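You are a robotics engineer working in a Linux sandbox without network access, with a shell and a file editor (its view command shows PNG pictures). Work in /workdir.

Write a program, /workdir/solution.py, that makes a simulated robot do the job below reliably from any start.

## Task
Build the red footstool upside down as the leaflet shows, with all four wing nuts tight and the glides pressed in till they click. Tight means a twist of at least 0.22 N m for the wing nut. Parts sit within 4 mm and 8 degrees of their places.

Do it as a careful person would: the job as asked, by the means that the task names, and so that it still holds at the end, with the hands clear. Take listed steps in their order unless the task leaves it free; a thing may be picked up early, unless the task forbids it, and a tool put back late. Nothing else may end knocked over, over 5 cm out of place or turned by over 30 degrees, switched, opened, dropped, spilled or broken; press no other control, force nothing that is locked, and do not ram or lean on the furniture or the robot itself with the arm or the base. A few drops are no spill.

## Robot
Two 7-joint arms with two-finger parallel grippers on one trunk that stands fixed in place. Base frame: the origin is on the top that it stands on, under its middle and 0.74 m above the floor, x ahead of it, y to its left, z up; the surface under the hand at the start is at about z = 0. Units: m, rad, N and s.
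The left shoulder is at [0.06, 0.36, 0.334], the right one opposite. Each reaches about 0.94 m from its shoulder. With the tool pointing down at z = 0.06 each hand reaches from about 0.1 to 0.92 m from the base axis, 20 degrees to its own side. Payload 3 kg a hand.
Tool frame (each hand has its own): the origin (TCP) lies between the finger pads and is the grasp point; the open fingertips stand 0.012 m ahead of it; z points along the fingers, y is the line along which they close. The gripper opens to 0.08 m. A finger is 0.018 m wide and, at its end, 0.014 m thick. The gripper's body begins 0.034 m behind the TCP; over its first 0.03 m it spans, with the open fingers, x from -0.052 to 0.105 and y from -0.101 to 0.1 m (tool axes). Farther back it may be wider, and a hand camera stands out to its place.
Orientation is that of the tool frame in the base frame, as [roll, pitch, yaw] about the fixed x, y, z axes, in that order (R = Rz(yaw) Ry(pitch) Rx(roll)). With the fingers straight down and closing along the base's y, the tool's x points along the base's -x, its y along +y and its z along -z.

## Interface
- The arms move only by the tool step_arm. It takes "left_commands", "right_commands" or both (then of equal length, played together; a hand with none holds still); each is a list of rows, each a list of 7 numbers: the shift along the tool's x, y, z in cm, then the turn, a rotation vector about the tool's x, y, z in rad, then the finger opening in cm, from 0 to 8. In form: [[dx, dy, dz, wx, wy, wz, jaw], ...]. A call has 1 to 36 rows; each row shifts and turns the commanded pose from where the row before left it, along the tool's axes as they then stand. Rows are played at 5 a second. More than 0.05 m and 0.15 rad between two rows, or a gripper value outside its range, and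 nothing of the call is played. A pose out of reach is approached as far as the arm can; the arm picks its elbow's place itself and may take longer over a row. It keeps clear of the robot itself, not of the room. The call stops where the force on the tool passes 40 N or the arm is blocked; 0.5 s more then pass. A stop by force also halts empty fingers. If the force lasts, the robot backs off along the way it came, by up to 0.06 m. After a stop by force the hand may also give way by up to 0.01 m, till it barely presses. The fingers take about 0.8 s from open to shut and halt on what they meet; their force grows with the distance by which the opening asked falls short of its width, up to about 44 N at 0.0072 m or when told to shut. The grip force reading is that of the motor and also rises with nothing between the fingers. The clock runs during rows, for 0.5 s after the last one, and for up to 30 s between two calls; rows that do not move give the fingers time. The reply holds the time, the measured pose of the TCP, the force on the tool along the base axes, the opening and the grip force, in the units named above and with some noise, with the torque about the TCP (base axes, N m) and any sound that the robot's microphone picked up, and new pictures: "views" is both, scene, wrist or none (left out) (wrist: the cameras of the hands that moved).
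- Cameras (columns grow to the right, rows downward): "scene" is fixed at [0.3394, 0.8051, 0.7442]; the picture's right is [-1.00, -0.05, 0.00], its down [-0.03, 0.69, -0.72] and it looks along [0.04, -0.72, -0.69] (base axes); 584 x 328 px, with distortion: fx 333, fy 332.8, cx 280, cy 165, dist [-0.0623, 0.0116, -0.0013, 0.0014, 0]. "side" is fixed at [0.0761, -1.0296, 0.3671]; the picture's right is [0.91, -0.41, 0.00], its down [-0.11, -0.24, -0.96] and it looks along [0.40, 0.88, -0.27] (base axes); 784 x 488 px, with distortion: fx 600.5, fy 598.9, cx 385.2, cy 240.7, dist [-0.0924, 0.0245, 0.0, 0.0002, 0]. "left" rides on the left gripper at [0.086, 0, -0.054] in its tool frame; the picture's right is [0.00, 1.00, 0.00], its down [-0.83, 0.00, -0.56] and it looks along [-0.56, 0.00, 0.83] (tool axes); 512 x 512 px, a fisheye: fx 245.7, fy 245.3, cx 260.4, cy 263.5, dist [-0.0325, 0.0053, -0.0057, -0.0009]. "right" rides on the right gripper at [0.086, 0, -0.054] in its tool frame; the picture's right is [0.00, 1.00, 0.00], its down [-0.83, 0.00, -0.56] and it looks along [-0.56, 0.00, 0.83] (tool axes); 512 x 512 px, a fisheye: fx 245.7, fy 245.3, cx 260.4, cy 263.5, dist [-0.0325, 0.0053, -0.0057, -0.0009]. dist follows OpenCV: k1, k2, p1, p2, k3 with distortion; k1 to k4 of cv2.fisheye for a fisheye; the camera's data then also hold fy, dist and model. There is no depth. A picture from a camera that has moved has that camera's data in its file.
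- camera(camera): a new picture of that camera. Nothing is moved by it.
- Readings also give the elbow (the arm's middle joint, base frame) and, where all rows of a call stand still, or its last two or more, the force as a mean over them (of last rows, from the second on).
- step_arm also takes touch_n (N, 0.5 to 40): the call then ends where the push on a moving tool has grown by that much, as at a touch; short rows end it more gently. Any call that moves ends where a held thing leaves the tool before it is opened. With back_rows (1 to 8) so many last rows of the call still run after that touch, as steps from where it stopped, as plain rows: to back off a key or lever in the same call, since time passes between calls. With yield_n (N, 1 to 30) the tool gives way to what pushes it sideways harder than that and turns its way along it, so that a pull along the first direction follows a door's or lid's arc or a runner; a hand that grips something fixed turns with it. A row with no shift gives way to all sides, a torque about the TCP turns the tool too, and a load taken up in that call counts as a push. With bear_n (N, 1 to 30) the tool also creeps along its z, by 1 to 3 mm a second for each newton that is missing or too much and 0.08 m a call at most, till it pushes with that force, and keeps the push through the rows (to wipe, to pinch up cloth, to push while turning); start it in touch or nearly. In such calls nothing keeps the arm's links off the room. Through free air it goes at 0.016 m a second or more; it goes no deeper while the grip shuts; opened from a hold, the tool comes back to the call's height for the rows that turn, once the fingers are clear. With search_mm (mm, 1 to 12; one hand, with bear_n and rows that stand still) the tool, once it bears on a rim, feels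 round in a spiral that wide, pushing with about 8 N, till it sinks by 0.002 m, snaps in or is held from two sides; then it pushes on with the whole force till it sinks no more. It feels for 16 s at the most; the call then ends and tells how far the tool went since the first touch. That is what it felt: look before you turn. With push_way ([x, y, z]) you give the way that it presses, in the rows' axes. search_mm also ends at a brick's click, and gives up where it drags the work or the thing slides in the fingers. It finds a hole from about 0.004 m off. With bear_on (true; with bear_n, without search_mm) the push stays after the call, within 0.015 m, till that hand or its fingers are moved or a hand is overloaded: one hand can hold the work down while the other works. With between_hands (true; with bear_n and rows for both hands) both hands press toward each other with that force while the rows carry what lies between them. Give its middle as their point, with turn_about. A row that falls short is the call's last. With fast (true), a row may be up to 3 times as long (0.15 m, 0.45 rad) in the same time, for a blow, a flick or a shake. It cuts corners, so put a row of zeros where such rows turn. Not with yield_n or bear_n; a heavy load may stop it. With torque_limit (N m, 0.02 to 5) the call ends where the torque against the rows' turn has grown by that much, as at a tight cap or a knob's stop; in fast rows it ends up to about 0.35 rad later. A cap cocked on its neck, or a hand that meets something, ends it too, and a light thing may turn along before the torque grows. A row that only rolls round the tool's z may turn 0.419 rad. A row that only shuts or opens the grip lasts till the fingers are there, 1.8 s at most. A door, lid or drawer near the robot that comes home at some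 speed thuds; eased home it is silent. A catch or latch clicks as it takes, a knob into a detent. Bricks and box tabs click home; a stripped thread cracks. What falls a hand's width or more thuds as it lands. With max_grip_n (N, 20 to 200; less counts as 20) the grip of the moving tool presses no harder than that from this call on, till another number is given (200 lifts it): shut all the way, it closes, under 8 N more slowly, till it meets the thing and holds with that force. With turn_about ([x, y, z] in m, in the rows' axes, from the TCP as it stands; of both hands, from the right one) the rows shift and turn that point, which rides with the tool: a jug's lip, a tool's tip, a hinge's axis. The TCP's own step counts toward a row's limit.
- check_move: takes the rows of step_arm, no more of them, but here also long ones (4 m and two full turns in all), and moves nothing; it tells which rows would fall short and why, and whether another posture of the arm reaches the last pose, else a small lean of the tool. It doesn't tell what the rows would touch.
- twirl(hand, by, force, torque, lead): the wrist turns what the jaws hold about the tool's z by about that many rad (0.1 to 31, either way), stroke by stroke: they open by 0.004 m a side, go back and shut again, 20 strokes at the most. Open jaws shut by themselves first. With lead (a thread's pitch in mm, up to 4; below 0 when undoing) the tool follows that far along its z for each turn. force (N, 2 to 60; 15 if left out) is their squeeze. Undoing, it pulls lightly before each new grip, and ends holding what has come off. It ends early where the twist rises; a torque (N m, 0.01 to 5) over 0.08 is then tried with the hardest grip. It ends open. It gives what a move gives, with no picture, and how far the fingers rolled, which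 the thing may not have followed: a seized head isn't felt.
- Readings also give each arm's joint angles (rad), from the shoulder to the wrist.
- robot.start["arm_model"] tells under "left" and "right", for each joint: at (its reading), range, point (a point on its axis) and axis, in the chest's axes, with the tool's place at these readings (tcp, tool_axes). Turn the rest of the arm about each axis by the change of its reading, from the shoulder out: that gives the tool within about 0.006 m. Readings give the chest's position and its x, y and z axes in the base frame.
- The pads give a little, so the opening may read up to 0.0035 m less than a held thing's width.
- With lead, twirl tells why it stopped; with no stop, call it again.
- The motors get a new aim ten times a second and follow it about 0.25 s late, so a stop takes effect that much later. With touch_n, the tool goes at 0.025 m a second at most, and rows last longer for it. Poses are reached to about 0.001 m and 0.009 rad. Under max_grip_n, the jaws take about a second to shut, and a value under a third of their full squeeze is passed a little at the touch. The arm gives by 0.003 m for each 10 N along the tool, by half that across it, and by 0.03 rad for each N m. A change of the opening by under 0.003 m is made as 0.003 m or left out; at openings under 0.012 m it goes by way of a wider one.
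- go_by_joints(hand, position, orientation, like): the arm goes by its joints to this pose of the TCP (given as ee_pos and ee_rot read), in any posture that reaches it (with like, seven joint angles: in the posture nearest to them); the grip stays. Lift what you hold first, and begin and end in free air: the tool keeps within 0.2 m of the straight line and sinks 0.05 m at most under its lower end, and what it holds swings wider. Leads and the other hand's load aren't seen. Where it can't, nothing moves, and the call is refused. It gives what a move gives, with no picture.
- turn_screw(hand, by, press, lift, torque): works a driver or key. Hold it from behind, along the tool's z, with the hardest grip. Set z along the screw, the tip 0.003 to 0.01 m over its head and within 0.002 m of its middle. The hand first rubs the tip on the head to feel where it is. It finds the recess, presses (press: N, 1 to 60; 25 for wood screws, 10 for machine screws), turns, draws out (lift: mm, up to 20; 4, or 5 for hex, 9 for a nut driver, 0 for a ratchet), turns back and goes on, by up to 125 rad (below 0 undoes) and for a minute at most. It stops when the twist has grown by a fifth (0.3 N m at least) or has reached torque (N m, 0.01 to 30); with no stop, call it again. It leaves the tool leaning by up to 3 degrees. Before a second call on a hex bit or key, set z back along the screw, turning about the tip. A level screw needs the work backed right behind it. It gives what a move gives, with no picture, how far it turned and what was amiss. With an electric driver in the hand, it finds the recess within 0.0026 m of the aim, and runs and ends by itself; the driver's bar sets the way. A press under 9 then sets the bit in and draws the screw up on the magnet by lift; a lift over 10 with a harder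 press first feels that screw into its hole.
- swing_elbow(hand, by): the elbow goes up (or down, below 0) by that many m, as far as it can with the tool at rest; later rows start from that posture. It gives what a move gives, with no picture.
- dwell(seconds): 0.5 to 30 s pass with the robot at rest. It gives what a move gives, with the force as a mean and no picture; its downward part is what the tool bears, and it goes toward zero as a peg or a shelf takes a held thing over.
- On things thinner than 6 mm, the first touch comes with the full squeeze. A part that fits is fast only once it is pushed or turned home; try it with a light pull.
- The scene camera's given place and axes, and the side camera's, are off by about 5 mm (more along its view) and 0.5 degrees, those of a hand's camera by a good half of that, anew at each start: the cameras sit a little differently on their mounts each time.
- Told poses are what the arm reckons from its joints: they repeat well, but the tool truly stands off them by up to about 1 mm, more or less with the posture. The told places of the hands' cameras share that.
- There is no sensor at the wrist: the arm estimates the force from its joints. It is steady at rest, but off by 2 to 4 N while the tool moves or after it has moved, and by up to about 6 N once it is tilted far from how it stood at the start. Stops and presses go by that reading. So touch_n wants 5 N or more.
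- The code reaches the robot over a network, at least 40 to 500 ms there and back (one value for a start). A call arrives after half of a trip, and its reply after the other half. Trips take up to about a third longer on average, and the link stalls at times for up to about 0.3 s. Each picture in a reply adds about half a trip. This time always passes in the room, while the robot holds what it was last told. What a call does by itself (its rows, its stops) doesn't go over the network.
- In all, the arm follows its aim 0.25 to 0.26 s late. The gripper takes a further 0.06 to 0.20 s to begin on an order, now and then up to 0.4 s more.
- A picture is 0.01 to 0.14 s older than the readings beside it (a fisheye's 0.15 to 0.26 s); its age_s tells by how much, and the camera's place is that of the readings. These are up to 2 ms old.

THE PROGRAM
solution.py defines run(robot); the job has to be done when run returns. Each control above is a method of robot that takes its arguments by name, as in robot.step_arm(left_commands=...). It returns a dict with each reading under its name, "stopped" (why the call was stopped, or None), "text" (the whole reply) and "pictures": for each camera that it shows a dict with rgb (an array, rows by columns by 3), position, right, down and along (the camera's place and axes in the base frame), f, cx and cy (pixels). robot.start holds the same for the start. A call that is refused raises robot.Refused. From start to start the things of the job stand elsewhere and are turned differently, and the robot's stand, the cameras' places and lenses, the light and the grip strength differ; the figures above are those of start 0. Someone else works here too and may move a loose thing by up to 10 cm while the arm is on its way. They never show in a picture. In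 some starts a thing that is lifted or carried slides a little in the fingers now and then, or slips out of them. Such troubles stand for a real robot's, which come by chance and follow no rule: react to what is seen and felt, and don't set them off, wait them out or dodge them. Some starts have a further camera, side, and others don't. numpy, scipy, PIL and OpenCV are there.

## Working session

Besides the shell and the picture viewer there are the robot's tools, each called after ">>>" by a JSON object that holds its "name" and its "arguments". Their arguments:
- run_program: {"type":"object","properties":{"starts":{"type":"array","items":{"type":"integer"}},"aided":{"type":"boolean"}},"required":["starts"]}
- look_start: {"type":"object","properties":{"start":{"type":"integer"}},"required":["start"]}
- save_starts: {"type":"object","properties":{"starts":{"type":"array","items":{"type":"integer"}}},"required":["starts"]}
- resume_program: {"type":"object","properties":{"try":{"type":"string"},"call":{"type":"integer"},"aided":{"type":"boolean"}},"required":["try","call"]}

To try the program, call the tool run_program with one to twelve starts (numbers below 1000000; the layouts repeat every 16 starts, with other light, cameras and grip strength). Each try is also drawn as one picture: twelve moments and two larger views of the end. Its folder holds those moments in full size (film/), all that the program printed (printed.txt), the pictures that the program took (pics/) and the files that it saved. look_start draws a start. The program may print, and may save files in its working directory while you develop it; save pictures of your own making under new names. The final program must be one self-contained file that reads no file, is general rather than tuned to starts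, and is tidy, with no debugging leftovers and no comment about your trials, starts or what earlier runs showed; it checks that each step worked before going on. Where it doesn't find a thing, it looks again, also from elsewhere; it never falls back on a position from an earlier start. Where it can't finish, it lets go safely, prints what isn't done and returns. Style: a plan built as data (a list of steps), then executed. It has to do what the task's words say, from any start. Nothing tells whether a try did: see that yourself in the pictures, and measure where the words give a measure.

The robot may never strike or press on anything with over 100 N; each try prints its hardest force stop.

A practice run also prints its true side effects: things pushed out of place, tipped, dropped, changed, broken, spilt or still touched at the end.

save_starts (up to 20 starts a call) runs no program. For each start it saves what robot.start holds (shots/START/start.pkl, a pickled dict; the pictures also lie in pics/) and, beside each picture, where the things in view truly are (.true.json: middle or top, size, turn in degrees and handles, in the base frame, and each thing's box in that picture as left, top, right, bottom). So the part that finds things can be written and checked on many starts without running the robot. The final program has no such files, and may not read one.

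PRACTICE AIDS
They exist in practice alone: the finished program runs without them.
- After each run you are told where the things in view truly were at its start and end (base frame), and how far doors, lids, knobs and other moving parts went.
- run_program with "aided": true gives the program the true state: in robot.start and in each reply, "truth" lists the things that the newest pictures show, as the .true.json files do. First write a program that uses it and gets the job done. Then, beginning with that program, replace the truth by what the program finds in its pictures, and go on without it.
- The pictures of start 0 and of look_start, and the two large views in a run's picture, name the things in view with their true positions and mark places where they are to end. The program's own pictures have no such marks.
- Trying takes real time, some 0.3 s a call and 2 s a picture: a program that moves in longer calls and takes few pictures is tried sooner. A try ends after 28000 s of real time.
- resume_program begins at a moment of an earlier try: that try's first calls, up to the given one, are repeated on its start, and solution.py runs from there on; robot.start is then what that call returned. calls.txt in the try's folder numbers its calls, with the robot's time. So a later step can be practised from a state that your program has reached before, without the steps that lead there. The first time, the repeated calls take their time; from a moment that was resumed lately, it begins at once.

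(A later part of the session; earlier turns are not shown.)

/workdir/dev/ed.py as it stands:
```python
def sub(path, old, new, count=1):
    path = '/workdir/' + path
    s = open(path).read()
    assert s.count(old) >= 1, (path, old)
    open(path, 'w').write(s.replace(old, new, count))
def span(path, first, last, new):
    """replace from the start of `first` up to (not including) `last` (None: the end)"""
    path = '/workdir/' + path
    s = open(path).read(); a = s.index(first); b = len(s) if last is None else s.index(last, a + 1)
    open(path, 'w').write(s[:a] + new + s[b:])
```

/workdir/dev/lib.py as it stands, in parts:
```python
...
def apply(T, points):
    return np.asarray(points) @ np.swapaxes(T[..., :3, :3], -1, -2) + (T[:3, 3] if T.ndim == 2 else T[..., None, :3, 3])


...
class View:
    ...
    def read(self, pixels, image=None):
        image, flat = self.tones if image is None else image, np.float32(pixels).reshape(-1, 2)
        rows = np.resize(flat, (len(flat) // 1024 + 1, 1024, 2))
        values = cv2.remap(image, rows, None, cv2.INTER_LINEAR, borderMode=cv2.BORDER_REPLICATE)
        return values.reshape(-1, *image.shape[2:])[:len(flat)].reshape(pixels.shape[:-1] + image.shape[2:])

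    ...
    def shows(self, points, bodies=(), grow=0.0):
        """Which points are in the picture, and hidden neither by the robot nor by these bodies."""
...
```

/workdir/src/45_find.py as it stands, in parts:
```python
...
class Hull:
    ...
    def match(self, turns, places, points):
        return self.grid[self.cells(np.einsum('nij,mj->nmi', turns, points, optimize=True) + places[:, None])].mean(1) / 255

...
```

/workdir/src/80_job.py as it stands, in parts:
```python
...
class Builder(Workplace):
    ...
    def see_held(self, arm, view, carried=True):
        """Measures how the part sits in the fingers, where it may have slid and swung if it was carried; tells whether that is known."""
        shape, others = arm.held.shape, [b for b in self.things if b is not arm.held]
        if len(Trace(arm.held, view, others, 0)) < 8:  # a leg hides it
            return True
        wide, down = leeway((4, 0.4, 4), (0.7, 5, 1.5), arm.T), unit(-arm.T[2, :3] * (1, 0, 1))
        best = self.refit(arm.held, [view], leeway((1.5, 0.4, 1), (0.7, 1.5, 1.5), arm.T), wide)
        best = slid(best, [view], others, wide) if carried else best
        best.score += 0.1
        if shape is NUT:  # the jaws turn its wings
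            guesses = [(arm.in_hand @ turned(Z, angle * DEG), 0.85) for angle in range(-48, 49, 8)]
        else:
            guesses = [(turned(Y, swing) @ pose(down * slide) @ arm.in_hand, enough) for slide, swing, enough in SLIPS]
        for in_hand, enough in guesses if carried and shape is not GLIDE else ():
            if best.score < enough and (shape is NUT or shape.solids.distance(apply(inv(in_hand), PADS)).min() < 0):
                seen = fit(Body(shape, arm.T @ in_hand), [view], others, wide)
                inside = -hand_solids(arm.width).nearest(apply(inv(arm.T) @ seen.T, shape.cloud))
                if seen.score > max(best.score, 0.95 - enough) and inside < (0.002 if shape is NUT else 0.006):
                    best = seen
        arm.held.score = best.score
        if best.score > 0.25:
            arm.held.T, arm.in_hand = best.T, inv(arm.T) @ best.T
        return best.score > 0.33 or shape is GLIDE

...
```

View /workdir/runs/039_start124/film.png

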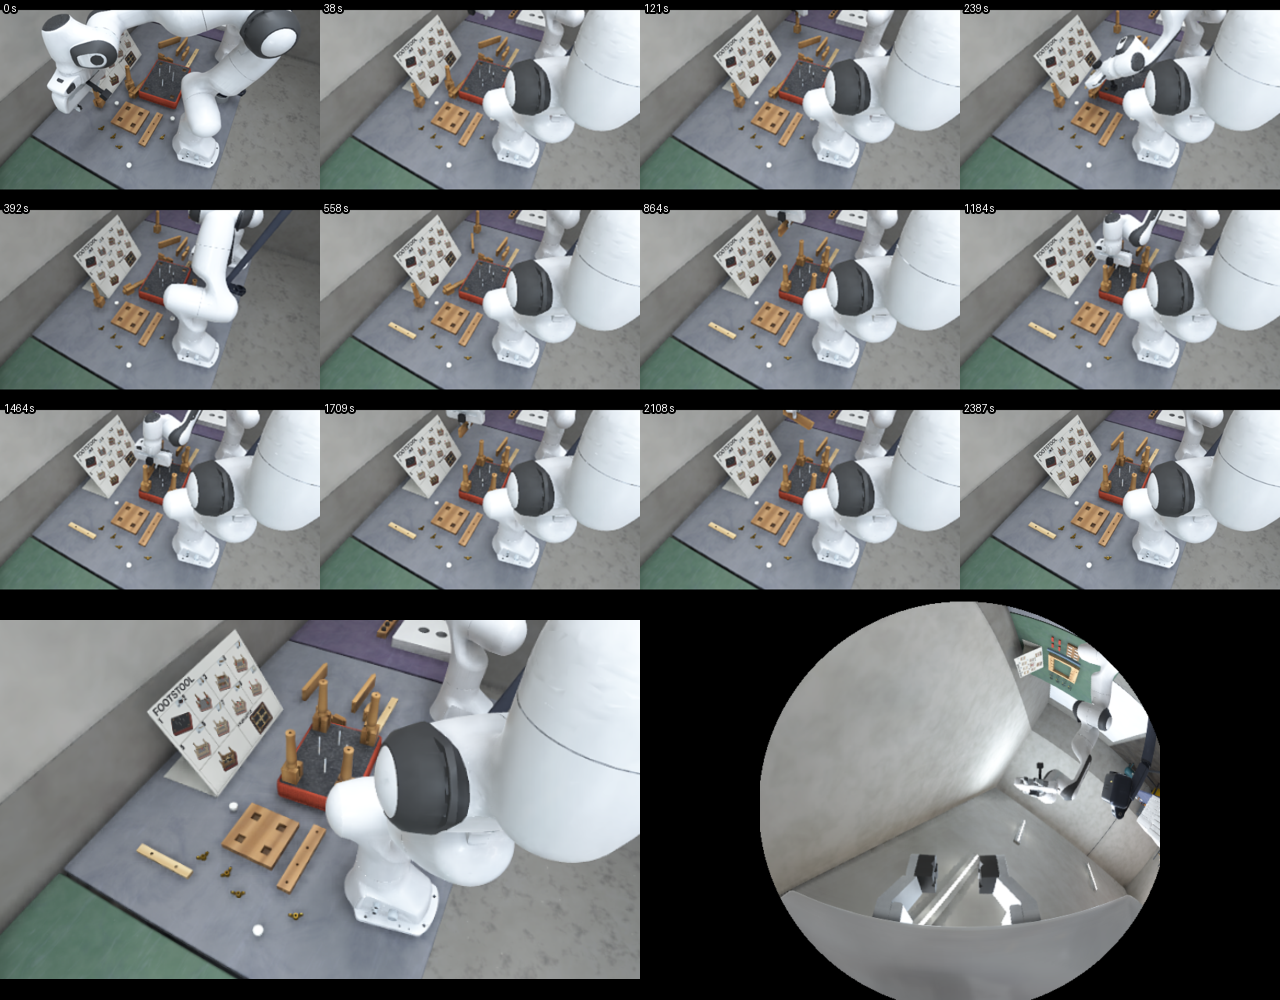

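```bash
cd /workdir; sed -n '578,603p;660,678p' runs/039_start124/log.txt | cut -c1-150; grep -n "^def slid" -A24 src/*.py | cut -d- -f3- | cut -c1-170
```

```text
#352 t839.2 r step_ar right=2 views=wrist p [ 550.9 -226.8  102.2] F [-1.4  0.8 -1.9] M [-0.06 -0.11  0.01] w15.9 g30.7  
  held long rail score 0.78 at [ 558.08 -239.5    72.01] yaw -60.4 tilt 0.6 moved [-0.36  0.32  0.16] [0.36 0.02 0.09]
#353 t841.8 r go_by_j  p [473.1   4.9 315.3] F [ 1.1 -0.3 -0.6] M [0.17 0.02 0.1 ] w15.9 g30.7  
#354 t843.2 r go_by_j  p [382.7  94.6 285. ] F [ 0.  -0.1 -0.3] M [ 0.19 -0.02  0.11] w15.9 g31.4  
#355 t844.2 r step_ar right=2 views=wrist p [383.1  94.2 285.2] F [ 0.1  0.1 -0.3] M [0.18 0.   0.11] w15.9 g31.4  
  held long rail score 0.59 at [384.33  79.56 255.11] yaw -85.4 tilt 0.5 moved [ 0.04 -0.14 -0.1 ] [-0.18  0.16 -0.13]
  top True at [309.93  73.3    0.18] moved [-0.1  -0.16  0.2 ] -0.0
#356 t845.7 r step_ar right=1 p [383.3  94.3 286. ] F [ 0.3  0.  -0.4] M [0.14 0.03 0.04] w15.9 g30.7  
#357 t851.7 r step_ar right=27 touch=10.000072978729985 p [383.1  93.9 156.5] F [-0.5  0.4  0.9] M [0.07 0.   0.24] w15.9 g31.3  
#358 t852.8 r step_ar right=2 views=wrist p [383.   93.9 156. ] F [-0.4  0.3  0.6] M [0.09 0.01 0.23] w15.9 g31.5  
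  held long rail score 0.43 at [384.01  79.24 125.76] yaw -85.6 tilt 0.1 moved [-0.01 -0.07  0.18] [-0.09 -0.11  0.31]
  SLID [50.    0.15  0.09] [-0.11 -0.4   0.41] score 0.82
  top True at [309.77  73.25   0.07] moved [-0.15 -0.15 -0.11] 0.1
#359 t856.2 r step_ar right=9 p [383.1  93.3 286. ] F [ 0.4  0.5 -1.9] M [0.06 0.09 0.08] w15.9 g31.0  
#360 t857.0 r step_ar right=1 p [383.7  95.  284.1] F [-0.2  0.4 -0.6] M [ 0.07 -0.02  0.2 ] w15.9 g30.8  
-- choose long rail: r4.5 x-65 z30 p0 w17 held SPOT tilt0 to [ 540. -280.    0.] (4.9s)
#361 t864.3 r go_by_j  p [467.7   6.4 334.5] F [-0.3  1.6 -1.4] M [-0.09  0.02  0.07] w15.9 g31.2  
#362 t866.0 r go_by_j  p [ 539.3 -214.9  102.8] F [-0.6  1.2  0.7] M [-0.08 -0.03  0.13] w15.9 g30.6  
#363 t867.7 r step_ar right=2 views=wrist p [ 539.7 -215.4  103.1] F [-0.4  1.3  0.2] M [-0.12  0.01  0.05] w15.9 g31.1  
  held long rail score 0.74 at [ 539.96 -280.05   72.9 ] yaw -89.7 tilt 0.2 moved [ 0.   -0.06  0.18] [-0.08  0.   -0.2 ]
#364 t871.4 r step_ar right=13 touch=10.000053624922622 p [ 540.2 -215.3   37.8] F [-0.1  0.1 -0.3] M [ 0.03 -0.01  0.26] w15.9 g30.4  
#365 t874.0 r step_ar right=9 touch=6 p [ 540.2 -215.6   30.3] F [-1.   0.7  1.3] M [ 0.08 -0.13  0.26] w15.9 g31.1 stopped in row 9 (right hand): TOU
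#366 t875.6 r step_ar right=1 p [ 540.2 -215.5   30.4] F [-0.8  0.4  0.3] M [ 0.05 -0.08  0.21] w24.9 g0.1  
#367 t877.3 r step_ar right=5 p [ 539.4 -215.8  102.9] F [ 0.6  0.4 -1.5] M [0.03 0.08 0.  ] w24.9 g0.0  
#368 t878.3 r step_ar right=2 views=wrist p [ 539.5 -215.7  102.7] F [ 0.7  0.5 -1.5] M [0.02 0.09 0.  ] w24.9 g0.0  
  refit long rail score 0.37 at [ 539.88 -280.      0.01] yaw -90.1 tilt 0.0 moved [-0.   -0.12  0.01] [ 0.    0.   -0.07]
#407 t955.7 r step_ar right=1 p [383.9  93.7 285.3] F [ 0.  -1.4 -1. ] M [0.3  0.03 0.11] w15.9 g31.1  
#408 t962.5 r step_ar right=27 touch=10.000065219811674 p [383.1  94.8 156.6] F [-0.2  0.  -1.2] M [0.05 0.04 0.15] w15.9 g30.9  
#409 t963.5 r step_ar right=2 views=wrist p [383.1  94.8 156.6] F [-0.1  0.  -1.4] M [0.06 0.05 0.14] w15.9 g30.4  
  held long rail score 0.48 at [384.23  79.35 126.01] yaw -85.6 tilt 0.3 moved [ 0.23 -0.06  0.2 ] [-0.08 -0.18  0.2 ]
  SLID [25.24  0.01  0.34] [-0.11 -0.19  0.29] score 0.80
  top True at [309.58  73.17  -0.17] moved [-0.2  -0.08 -0.07] 0.0
#410 t966.8 r step_ar right=9 p [382.9  94.5 285.8] F [-1.1  0.1 -1.3] M [ 0.06 -0.02 -0.12] w15.9 g31.4  
-- choose long rail: r1.8 x-41 z31 p0 w17 d25 held to [235.  67.  68.] (0.6s)
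#411 t968.9 r go_by_j  p [231.8 108.  285.2] F [ 0.5  0.5 -0.6] M [0.08 0.11 0.02] w15.9 g30.7  
#412 t970.0 r step_ar right=2 views=wrist p [232.2 108.1 285.1] F [ 0.5  0.5 -0.7] M [0.07 0.1  0.02] w15.9 g30.9  
  held long rail score 0.64 at [235.29  67.13 254.77] yaw -85.4 tilt 1.2 moved [-0.03  0.17 -0.36] [ 0.21  1.32 -0.08]
  top True at [309.48  73.49   0.03] moved [-0.16  0.43  0.2 ] -0.0
#413 t971.8 r step_ar right=1 p [232.2 107.7 285.6] F [ 0.6  0.6 -1.1] M [0.05 0.14 0.  ] w15.9 g31.2  
#414 t974.9 r step_ar right=26 touch=10.00134427315525 p [231.4 108.2 236. ] F [-1.3 -1.1  3.7] M [ 0.39 -0.1   0.05] w15.9 g30.8 stopped in row 12 (r
!! TROUBLE the right hand met something < set_in carry insert feel reach
#415 t976.4 r step_ar right=4 p [231.3 107.7 284.3] F [-0.1 -0.4 -1.9] M [ 0.16  0.07 -0.08] w15.9 g31.0  
#416 t977.5 r step_ar right=2 views=wrist p [231.3 107.8 284.1] F [-0.1 -0.3 -1.8] M [ 0.16  0.07 -0.08] w15.9 g30.5  
  held long rail score 0.22 at [234.66  67.6  252.52] yaw -83.5 tilt 0.4 moved [-0.16 -0.47  0.39] [-0.61  0.16 -1.85]
  SLID [-0.91 -0.11 19.74] [ -0.12 -23.08   0.04] score 0.43
src/45_find.py:198:def slid(body, views, others, free):
    """The body; or, where a long part matches poorly there and well farther along its length, that one."""
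    if body.shape not in LONG_PARTS or body.score > 0.65:
        return body
    trials = [fit(Body(body.shape, body.T @ at(x)), views, others, free) for x in (-100, -75, -50, -25, 25, 50, 75, 100)]
    return max([body] + trials, key=lambda b: max(b.score + 0.15, 0.5) if b is body else b.score)


def settle(body, views, others, free):
    """Fits a newly found body, also turned over in the ways that leave its bulk the same."""
    fit(body, views, others, free)
    if body.shape is LEG:
        turn_to_slots(body, views, others)
        return fit(body, views, others, free, coarse=False)
    if body.shape in (LONG_RAIL, NOTCHED_RAIL) and free is ANYHOW:
        twin = Body(body.shape, body.T @ at(z=RAIL_TOP) @ turned(X, np.pi))
        return max(body, fit(twin, views, others, free, coarse=False), key=lambda b: b.score)
    return body


def table_ends(views):
    """The y at which the grey table ends on the right and on the left."""
    ys = np.arange(-0.9, 0.9, 0.01)
    spots = np.stack(np.meshgrid(np.arange(0.05, 0.6, 0.02), ys, [0]), -1).reshape(-1, 3)
    grey, shown = np.zeros((2, len(ys)))
```

```bash
cd /workdir/dev; python3 vv.py 039_start124 1.0 1 352 355 358 363 368 409; sed -n '85,270p' ../src/40_view.py
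```

```text
        to = self.balls[:, :3] - eye
        along = way @ to.T
        hit = (norm(to) ** 2 - along ** 2 < self.balls[:, 3] ** 2) & (along > -self.balls[:, 3])
        depth = np.where(hit, along - self.balls[:, 3], 9).min(1)
        depth[self.hand.hides(eye + 0.25 * way, eye, 0.001)] = 0
        for body in bodies:
            cloud = apply(body.T, body.shape.cloud)
            column, row = (self.project(cloud) // 4).astype(int).clip(0, size - 1).T
            np.minimum.at(depth, row * size + column, norm(cloud - eye))
        depth[norm(np.mgrid[:size, :size].reshape(2, -1).T * 4 + 2 - 2.0 * size) > RIM] = 0
        return cv2.erode(np.float32(depth).reshape(size, size), np.ones((3, 3), np.uint8))

    def shows(self, points, bodies=(), grow=0.0):
        """Which points are in the picture, and hidden neither by the robot nor by these bodies."""
        seen, eye = norm(self.project(points) - np.array(self.rgb.shape[1::-1]) / 2) < RIM, self.T[:3, 3]
        if not seen.any():
            return seen
        way, depth = unit(points - eye), norm(points - eye)

        def meet(spheres):
            to = spheres[:, :3] - eye
            along = way @ to.T
            return (norm(to) ** 2 - along ** 2 < spheres[:, 3] ** 2) & (along > -spheres[:, 3]), along - depth[:, None]

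        hit, beyond = meet(self.balls)
        seen &= ~(hit & (beyond < 0)).any(1)
        seen[seen] = ~self.hand.hides(points[seen], eye, 0.001)
        spheres = np.array([(*b.middle, b.shape.radius + grow) for b in bodies]).reshape(-1, 4)
        hit, beyond = meet(spheres)
        hit &= beyond < spheres[:, 3]
        for k in np.flatnonzero(hit[seen].any(0)):
            test, into = seen & hit[:, k], inv(bodies[k].T)
            seen[test] = ~bodies[k].shape.solids.hides(apply(into, points[test]), apply(into, eye), grow)
        return seen


# ---------------------------------------------------------------- fitting models to the edges in pictures

class Trace:
    """The edges that a body should show in a view, and how strong the picture's edges are across each."""
    STEP = 0.5

    def __init__(self, body, view, others, reach):
        self.body, self.view, shape, eye = body, view, body.shape, apply(inv(body.T), view.T[:3, 3])
        point, way, out, rim, colour = shape.lines(eye)
        across = unit(np.cross(way, eye - point))
        across *= np.where((across * out).sum(1) < 0, -1, 1)[:, None]
        keep = (norm(np.cross(way, unit(eye - point))) > 0.3) & ~shape.solids.hides(point + across * 3e-4 * rim[:, None], eye, -4e-4)
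        keep[keep] = view.shows(apply(body.T, point[keep]), [b for b in others if b is not body], 5e-4)
        self.local, self.rim, colour = point[keep], rim[keep], colour[keep]
        self.points, way, across = apply(body.T, self.local), way[keep] @ body.T[:3, :3].T, across[keep] @ body.T[:3, :3].T
        self.pixels, ahead, aside = view.project(self.points + np.stack([0 * way, way, across]) * 1e-4)
        along = unit(ahead - self.pixels)
        self.normals = along[:, ::-1] * (1, -1)
        scale = ((aside - self.pixels) * self.normals).sum(1) / 1e-4
        self.normals *= np.sign(scale)[:, None]
        self.pull = across * np.abs(scale)[:, None]  # px across the edge for each metre that the point moves
        self.offsets = np.arange(-reach, reach + 0.1, self.STEP)
        wide = np.arange(-reach - 2, reach + 2.1, self.STEP)
        tones = view.read(self.pixels[:, None, None] + wide[:, None, None] * self.normals[:, None, None]
                          + np.array([-1, 0, 1])[:, None] * along[:, None, None]).mean(2)
        self.inside, self.outside = tones[:, :-8], tones[:, 8:]
        level = tones[:, :, 0].mean(1, keepdims=True) + 0.25
        self.strength = norm(tones[:, 5:-3] - tones[:, 3:-5]) / level
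        for name in set(colour) - {'any'}:
            inside, outside = self.inside[colour == name], self.outside[colour == name]
            if name == 'dark':
                proper = ramp((outside[..., 0] + 0.05) / (inside[..., 0] + 0.05), 1.0, 1.15)
            else:
                inside, outside = (likeness(shape.colour if name == 'own' else name, t) for t in (inside, outside))
                proper = inside * (1 - 0.6 * outside * (name != 'pale'))
            self.strength[colour == name] *= 0.15 + 0.85 * proper
        self.firm = np.where(colour == 'any', 0.5, 1.0)

    def __len__(self):
        return len(self.points)

    def by_body(self):
        """How the edges move across themselves as the body shifts and turns about its middle, in base axes."""
        return np.hstack([self.pull, np.cross(self.points - self.body.middle, self.pull)])

    def by_camera(self):
        T = self.view.T
        return -np.hstack([self.pull @ T[:3, :3], np.cross(self.points - T[:3, 3], self.pull) @ T[:3, :3]])

    def peaks(self, width):
        """The likeliest edge near each sample: how far off it is, and how clear from 0 to 1."""
        s, rows = self.strength, np.arange(len(self))
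        crest = (s[:, 1:-1] >= s[:, :-2]) & (s[:, 1:-1] > s[:, 2:])
        k = (crest * s[:, 1:-1] * np.exp(-0.5 * (self.offsets[1:-1] / width) ** 2)).argmax(1)
        a, b, c = (s[rows, k + i] for i in range(3))
        found = self.offsets[k + 1] + self.STEP * (0.5 * (a - c) / np.minimum(a - 2 * b + c, -1e-6)).clip(-1, 1)
        return found, crest[rows, k] * ramp(b, 0.03, 0.2)


def nudge(body, step):
    middle = body.middle
    body.T = pose(middle + step[:3], step[3:]) @ pose(-middle) @ body.T


def strayed(body, home):
    """The step that has led from the pose home to the body's."""
    return np.concatenate([body.middle - apply(home, body.shape.middle), rotvec(body.T @ inv(home))])


def leeway(shift, turn, axes=np.eye(3)):
    """Six steps (columns) by which a pose may be off: mm and degrees, along and about these axes."""
    return np.kron(np.eye(2), axes[:3, :3]) * np.concatenate([np.ones(3) * shift * MM, np.ones(3) * turn * DEG])


def seek(body, views, others, free):
    """Moves the body to where its edges match best within about twice its leeway."""
    traces = [t for t in (Trace(body, v, others, 0) for v in views) if len(t)]
    if not traces:
        return
    reach = int(np.clip(2.2 * np.percentile(np.concatenate([norm(t.by_body() @ free) for t in traces]), 90), 3, 40))
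    traces = [Trace(body, t.view, others, reach) for t in traces]
    moves = np.concatenate([t.by_body() @ free for t in traces]) / Trace.STEP
    strength = np.tanh(np.concatenate([t.strength for t in traces]) / 0.25)
    pick = np.random.default_rng(0).permutation(len(moves))[:300]
    moves, strength, rng = np.float32(moves[pick]), strength[pick], np.random.default_rng(1)
    trials, starts = np.vstack([np.zeros(6), rng.normal(size=(1500, 6))]), np.arange(len(pick)) * strength.shape[1]
    for spread in (0.4, 0.2, 0.1, 0.05, 0):
        blurred = ndimage.gaussian_filter1d(strength, max(1.0, spread * reach * 0.6), axis=1)
        blurred[:, [0, -1]] = blurred.mean()
        index = (np.float32(trials) @ moves.T + reach / Trace.STEP + 0.5).clip(0, strength.shape[1] - 1).astype(np.int32)
        worth = blurred.ravel()[index + starts].mean(1) * (1 - 0.006 * (trials ** 2).sum(1))
        best = trials[np.argsort(-worth)[:25]]
        trials = np.vstack([best, np.repeat(best, 24, 0) + rng.normal(size=(600, 6)) * spread])
    nudge(body, free @ best[0])


def equations(trace, width):
    """Offsets of the picture's edges from the model's, and the weights that they deserve."""
    found, clear = trace.peaks(width)
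    return found, clear * trace.firm / (1 + (found / (0.4 * width)) ** 2) ** 2


def fit(body, views, others, free, coarse=True):
    """Fits the body's pose to the views within its leeway; its score becomes the share of its outline that is seen."""
    home = body.T
    if coarse:
        seek(body, views, others, free)
    for width in (2.5, 1.8, 1.3, 1.3):
        traces = [t for t in (Trace(body, v, others, 4) for v in views) if len(t)]
        if not traces:
            body.score = 0.0
            return body
        views, J = [t.view for t in traces], np.concatenate([t.by_body() for t in traces]) @ free
        found, weight = np.hstack([equations(t, width) for t in traces])
        nudge(body, free @ np.linalg.solve(J.T * weight @ J + np.eye(6), J.T * weight @ found
                                           - np.linalg.solve(free, strayed(body, home))))
    found, clear = np.hstack([t.peaks(1.3) for t in traces])
    worth = np.concatenate([t.firm ** 2 for t in traces])[:, None] \
        * (unit(np.concatenate([t.pull for t in traces])) @ body.T[:3, :3]) ** 2
    met, due = np.sqrt(clear) * ramp(np.abs(found), 1.5, 0.7) @ worth, worth.sum(0)
    overall = met.sum() / (due.sum() + 3)
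    body.score = float(overall + ((met + 2 * overall) / (due + 2)).min()) / 2
    return body


def calibrate(bodies, views, others, widths=(4, 3, 2.5, 2, 1.5, 1.3, 1.3)):
    """Fits bodies that rest on the table and the places of the cameras together."""
    lenses, homes = list({id(v.lens): v.lens for v in views}.values()), [b.T for b in bodies]
    owners = bodies + lenses + views
    column = {id(owner): 6 * k + np.arange(6) for k, owner in enumerate(owners)}
    spread = np.concatenate([np.diag(leeway((5, 5, 0.1), (0.05, 0.05, 5)))] * len(bodies)
                            + [np.diag(leeway(4, 0.3))] * len(lenses) + [np.diag(leeway(0.1, 0.02))] * len(views))
    for width in widths:
        state = np.concatenate([strayed(b, home) for b, home in zip(bodies, homes)] + [o.shift for o in lenses + views])
        H, g = np.diag(spread ** -2), -state / spread ** 2
        for body, view in itertools.product(bodies, views):
            trace = Trace(body, view, others, int(2 * width) + 1)
            if len(trace):
                found, weight = equations(trace, width)
                J = np.hstack([trace.by_body(), trace.by_camera(), trace.by_camera()])
                k = np.concatenate([column[id(owner)] for owner in (body, view.lens, view)])
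                H[np.ix_(k, k)] += J.T * weight @ J
                g[k] += J.T * weight @ found
        steps = np.linalg.solve(H, g).reshape(-1, 6)
        for body, step in zip(bodies, steps):
            nudge(body, step)
        for owner, step in zip(lenses + views, steps[len(bodies):]):
            owner.shift = owner.shift + step
```

View /workdir/pics/tmp.png

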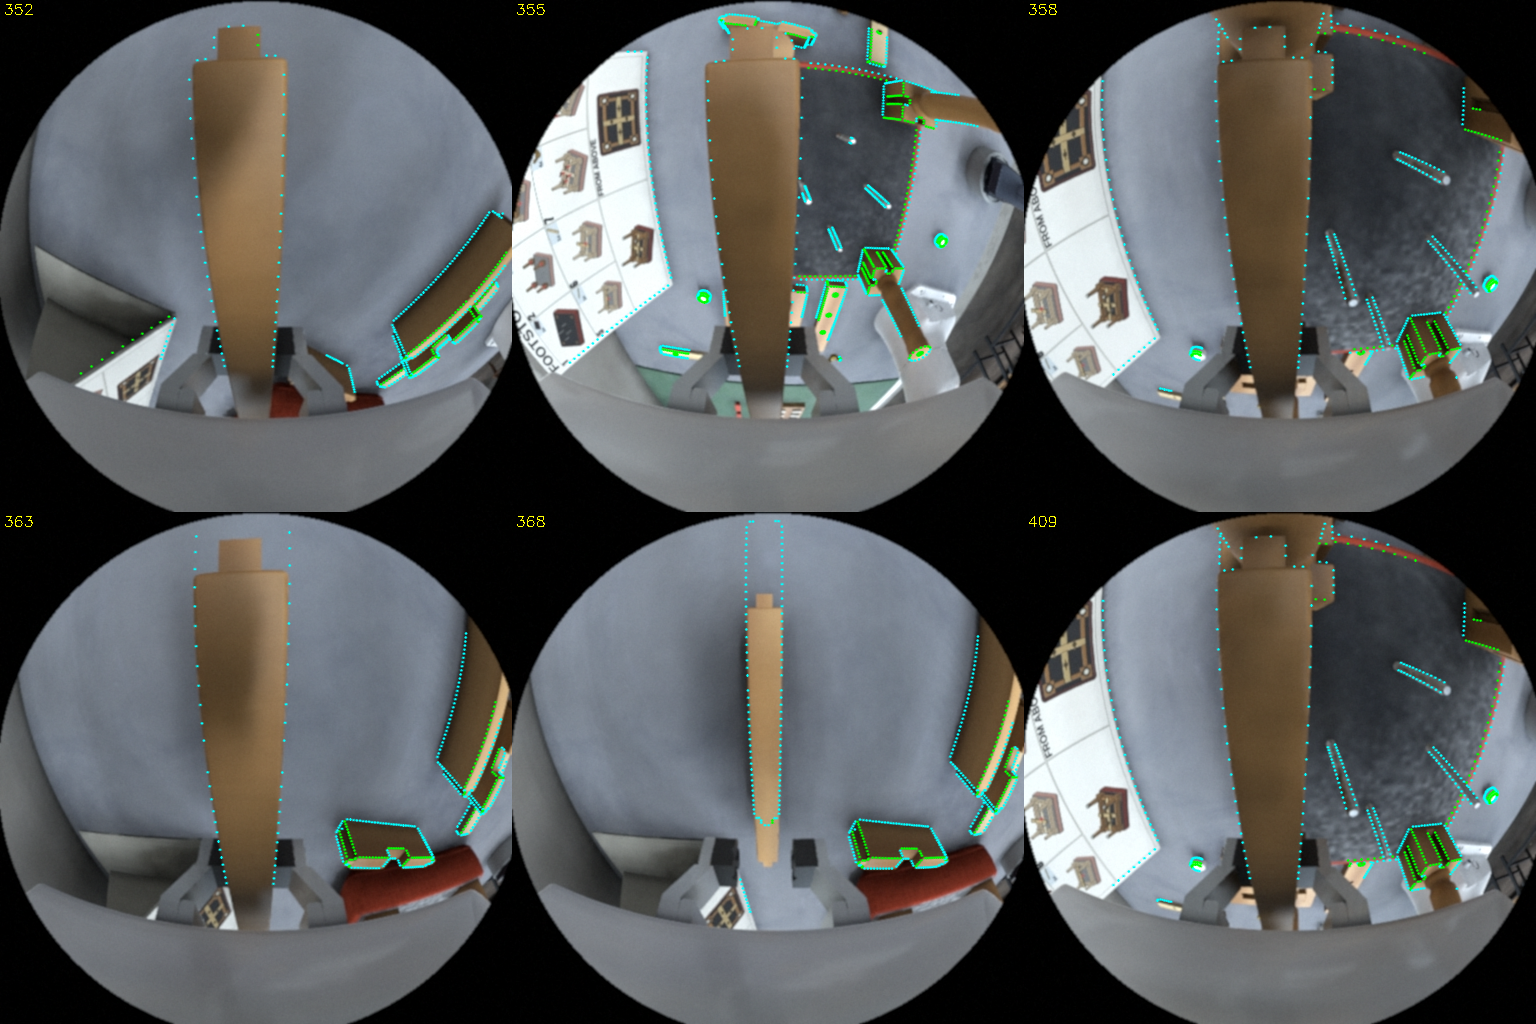

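```bash
cd /workdir; python3 - <<'EOF'
import glob,re
for f in sorted(glob.glob('runs/03[3-9]*/log.txt')):
    L=open(f).read().split('\n')
    n=0
    for i,l in enumerate(L):
        m=re.match(r'  SLID \[\s*(\S+)\s+(\S+)\s+(\S+?)\s*\]',l)
        if m and abs(float(m.group(1)))>12 and ('rail' in L[i-1] or 'cleat' in L[i-1]):
            call=next(x for x in L[i::-1] if x.startswith('#')); prev=[x for x in L[i::-1] if x.startswith('#')][1]
            n+=1
            if n<5: print(f.split('/')[1],call.split()[0],' '.join(L[i-1].split()[1:5]),l.strip(),'| z',call.split('p [')[1].split(']')[0].split()[-1],'prev',' '.join(prev.split()[3:6])[:34])
EOF
ls -d src_old_*; grep -l "def slid" src_old_*/45_find.py
```

```text
036_start60 #109 long rail score 0.29 SLID [22.24 -0.67 -8.  ] [-0.29 -3.23 -1.56] score 0.67 | z 163.3 prev step_ar left_=1 p
036_start60 #706 short cleat score 0.23 SLID [-15.29  -0.24  16.82] [  0.09 -18.66  -1.24] score 0.92 | z 81.6 prev step_ar right=5 p
038_start107 #161 long rail score 0.64 SLID [24.84  0.04 -0.16] [-0.05 -0.14  0.07] score 0.91 | z 155.4 prev step_ar right=1 touch=10.000080809
038_start107 #181 long rail score 0.42 SLID [-26.39  -0.04 -12.27] [-0.   -1.91  0.1 ] score 1.03 | z 102.5 prev go_by_j p [
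038_start107 #201 long rail score 0.59 SLID [49.94  0.03 -0.4 ] [-0.16 -0.01  0.07] score 0.94 | z 156.6 prev step_ar right=27 touch=10.00011259
038_start97 #48 short cleat score 0.22 SLID [13.66 -0.02 47.59] [ 0.09 41.2  -0.31] score 0.47 | z 80.8 prev step_ar left_=1 p
038_start97 #51 short cleat score 0.39 SLID [-13.26   0.06 -27.34] [  0.02 -23.37   0.47] score 0.80 | z 79.2 prev go_by_j p [534.8
039_start124 #69 short cleat score 0.20 SLID [-14.71  -1.48  10.47] [ -0.07 -18.96  -3.04] score 0.75 | z 80.9 prev step_ar right=1 p
039_start124 #358 long rail score 0.43 SLID [50.    0.15  0.09] [-0.11 -0.4   0.41] score 0.82 | z 156. prev step_ar right=27 touch=10.00007297
039_start124 #383 long rail score 0.49 SLID [50.35  0.05 -0.08] [-0.14 -0.06  0.14] score 0.82 | z 156.9 prev step_ar right=27 touch=10.00017723
039_start124 #409 long rail score 0.48 SLID [25.24  0.01  0.34] [-0.11 -0.19  0.29] score 0.80 | z 156.6 prev step_ar right=27 touch=10.00006521
src_old_0920
src_old_1010
src_old_1030
src_old_1350
src_old_1500
src_old_1530
src_old_1630_fingerpush
src_old_1800
src_old_1851
src_old_1530/45_find.py
src_old_1630_fingerpush/45_find.py
src_old_1800/45_find.py
src_old_1851/45_find.py
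```

```bash
cd /workdir; cat > /tmp/e.py <<'EOF'
from ed import *
J='src/80_job.py'
sub(J, "        best = slid(best, [view], others, wide) if carried else best\n", "")
sub('src/45_find.py', """for x in (-100, -75, -50, -25, 25, 50, 75, 100)]
""", """for x in (-100, -75, -50, -25, 25, 50, 75, 100)]
    trials = [b for b in trials if any(view.shows(apply(b.T, ends_of(b.shape)), others).any() for view in views)]
""")
sub('src/45_find.py', '''def slid(body, views, others, free):
    """The body; or, where a long part matches poorly there and well farther along its length, that one."""''', '''def ends_of(shape):
    return shape.middle + np.outer((-1, 1), X * shape.cloud[:, 0].max())


def slid(body, views, others, free):
    """The body; or, where a long part matches poorly there and well farther along its length, with an end in view, that one."""''')
EOF
cd dev; PYTHONPATH=. python3 /tmp/e.py; cd ..; sed -n '/== saved s9_4/,$p' runs/039_start111/log.txt | grep -E "^(!!|-- |==)|touch=(8|20|30) |heard|held glide" | cut -c1-210 | head -50
```

```text
== saved s9_4 at call 958, cpu 363 t2226 mem 621
-- choose glide: r3.5 x-4 z25 p-70 w24 d4 from [300. 154.  12.] to [ 362. -229.  222.] (0.4s)
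  held glide score 0.45 at [299.27 152.69  76.72] yaw -5.6 tilt 90.4 moved [1.23 0.4  0.16] [ 0.04  0.31 -0.45]
  held glide score 0.43 at [ 362.17 -229.83  255.1 ] yaw 173.0 tilt 0.6 moved [0.72 0.15 0.47] [ 0.03 -0.2  -0.44]
  held glide score 0.32 at [ 364.84 -230.97  242.12] yaw 172.6 tilt 0.4 moved [-0.02  0.11  0.04] [ 0.01 -0.01 -0.19]
#979 t2267.8 r step_ar right=7 touch=8 p [ 369.3 -230.8  253.1] F [1.8 2.8 4.7] M [-0.06  0.26  0.41] w22.2 g36.9  
== saved s10_1 at call 982, cpu 368 t2271 mem 621
-- choose glide: r0.5 x0 z24 p-0 w24 d4 from [ 599. -580.    0.] to [370. -11. 222.] (0.5s)
  held glide score 0.38 at [ 599.35 -580.41   65.73] yaw -42.6 tilt 0.2 moved [-0.52  0.13 -0.33] [ 0.07  0.23 -0.  ]
  held glide score 0.47 at [370.12 -11.52 256.9 ] yaw -49.1 tilt 0.4 moved [ 0.19  0.12 -0.08] [ 0.07  0.04 -0.  ]
  held glide score 0.43 at [369.02 -10.37 241.24] yaw -49.1 tilt 0.5 moved [-0.1   0.2  -0.14] [ 0.14  0.07 -0.  ]
#1001 t2306.8 r step_ar right=7 touch=8 p [368.4 -10.2 250. ] F [-0.6  2.6 -0.6] M [-0.23  0.03  0.06] w22.4 g37.6  
== saved s10_2 at call 1004, cpu 372 t2310 mem 621
-- choose glide: r1.0 x0 z24 p-0 w24 d4 from [458. -74.   0.] to [220.  -5. 222.] (0.4s)
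  held glide score 0.62 at [459.31 -74.67  66.73] yaw -11.1 tilt 0.9 moved [ 1.56  0.45 -2.33] [ 0.2  -0.89  0.01]
  held glide score 0.44 at [219.91  -7.3  258.9 ] yaw -67.3 tilt 1.0 moved [0.26 0.12 0.22] [0.07 0.02 0.  ]
  held glide score 0.41 at [216.97  -5.67 241.32] yaw -67.9 tilt 0.3 moved [-0.09  0.01  0.01] [-0.    0.06  0.  ]
#1024 t2347.6 r step_ar right=7 touch=8 p [216.9  -4.  247.8] F [1.3 0.1 0. ] M [-0.09  0.21  0.06] w22.4 g37.5  
== saved s10_3 at call 1027, cpu 376 t2352 mem 621
-- choose glide: l1.3 x0 z24 p-0 w24 d4 from [540. 242.   0.] to [ 213. -225.  222.] (0.4s)
  held glide score 0.23 at [538.34 240.86  65.7 ] yaw -37.8 tilt 0.5 moved [-0.69  0.22 -0.3 ] [ 0.15  0.1  -0.  ]
  held glide score 0.26 at [ 213.6  -226.33  257.39] yaw 118.8 tilt 0.4 moved [-0.54  0.01 -0.49] [ 0.02 -0.09 -0.  ]
  held glide score 0.37 at [ 213.57 -226.72  241.34] yaw 118.8 tilt 0.3 moved [ 0.37  0.04 -0.15] [ 0.04 -0.17  0.  ]
#1048 t2394.9 l step_ar left_=7 touch=8 p [ 213.  -226.6  249.5] F [ 0.2 -0.3  0. ] M [-0.02  0.09 -0.06] w22.2 g36.6  
== saved s10_4 at call 1051, cpu 380 t2399 mem 621
-- prepare l0.0 y179 p-0 n1 z256 (0.1s)
#1056 t2411.8 l step_ar left_=22 touch=30 p [217.9  -7.2 256.7] F [-1.1 -0.3  3.2] M [ 0.1  -0.12 -0.31] w0.0 g26.9 stopped in row 20 (left hand): TOUCH heard: snap
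== saved s11_1 at call 1057, cpu 381 t2413 mem 621
-- prepare l0.0 y74 p0 n1 z256 (0.3s)
#1061 t2429.1 l step_ar left_=22 touch=30 p [ 213.1 -227.4  256.7] F [-0.1  0.5  0. ] M [-0.12 -0.08 -0.26] w0.0 g27.1 stopped in row 22 (left hand): TOUCH heard: snap
== saved s11_2 at call 1062, cpu 382 t2430 mem 621
-- prepare l0.0 y179 p0 n1 z256 (0.3s)
#1068 t2447.4 l step_ar left_=22 touch=30 p [ 365.6 -230.6  267.4] F [-1.2  0.4  0.9] M [-0.06 -0.3  -0.2 ] w0.0 g26.8 stopped in row 17 (left hand): TOUCH 
!! TROUBLE the glide did not click < run dev_run carry_out action press
-- review [ 364.6 -228.7  291.5]
-- prepare l0.0 y179 p0 n1 z256 (0.2s)
#1080 t2476.1 l step_ar left_=22 touch=30 p [ 364.7 -230.2  267.3] F [-1.1 -0.1  1.6] M [-0.07 -0.15 -0.12] w0.0 g27.7 stopped in row 16 (left hand): TOUCH 
!! TROUBLE the glide did not click < run dev_run carry_out action press
-- review [ 363.7 -228.7  291.8]
-- prepare l0.0 y179 p-0 n1 z256 (0.1s)
#1092 t2503.6 l step_ar left_=22 touch=30 p [ 364.5 -231.   267.4] F [-0.6 -0.5  3.3] M [ 0.24 -0.01 -0.11] w0.0 g27.6 stopped in row 17 (left hand): TOUCH 
!! TROUBLE the glide did not click < run dev_run carry_out action press
-- review [ 364.4 -231.   291. ]
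-- prepare l0.0 y179 p0 n1 z256 (0.1s)
#1105 t2532.2 l step_ar left_=22 touch=30 p [ 364.3 -231.1  267.4] F [-1.5 -0.9  1.3] M [ 0.05 -0.17 -0.08] w0.0 g27.1 stopped in row 17 (left hand): TOUCH 
!! TROUBLE the glide did not click < run dev_run carry_out action press
-- review [ 364.3 -229.6  291.5]
-- prepare l0.0 y179 p0 n1 z256 (0.1s)
#1117 t2559.8 l step_ar left_=22 touch=30 p [ 364.  -230.9  267.3] F [-2.5  0.1  1.6] M [ 0.02 -0.38 -0.07] w0.0 g27.2 stopped in row 17 (left hand): TOUCH 
!! TROUBLE the glide did not click < run dev_run carry_out action press
```

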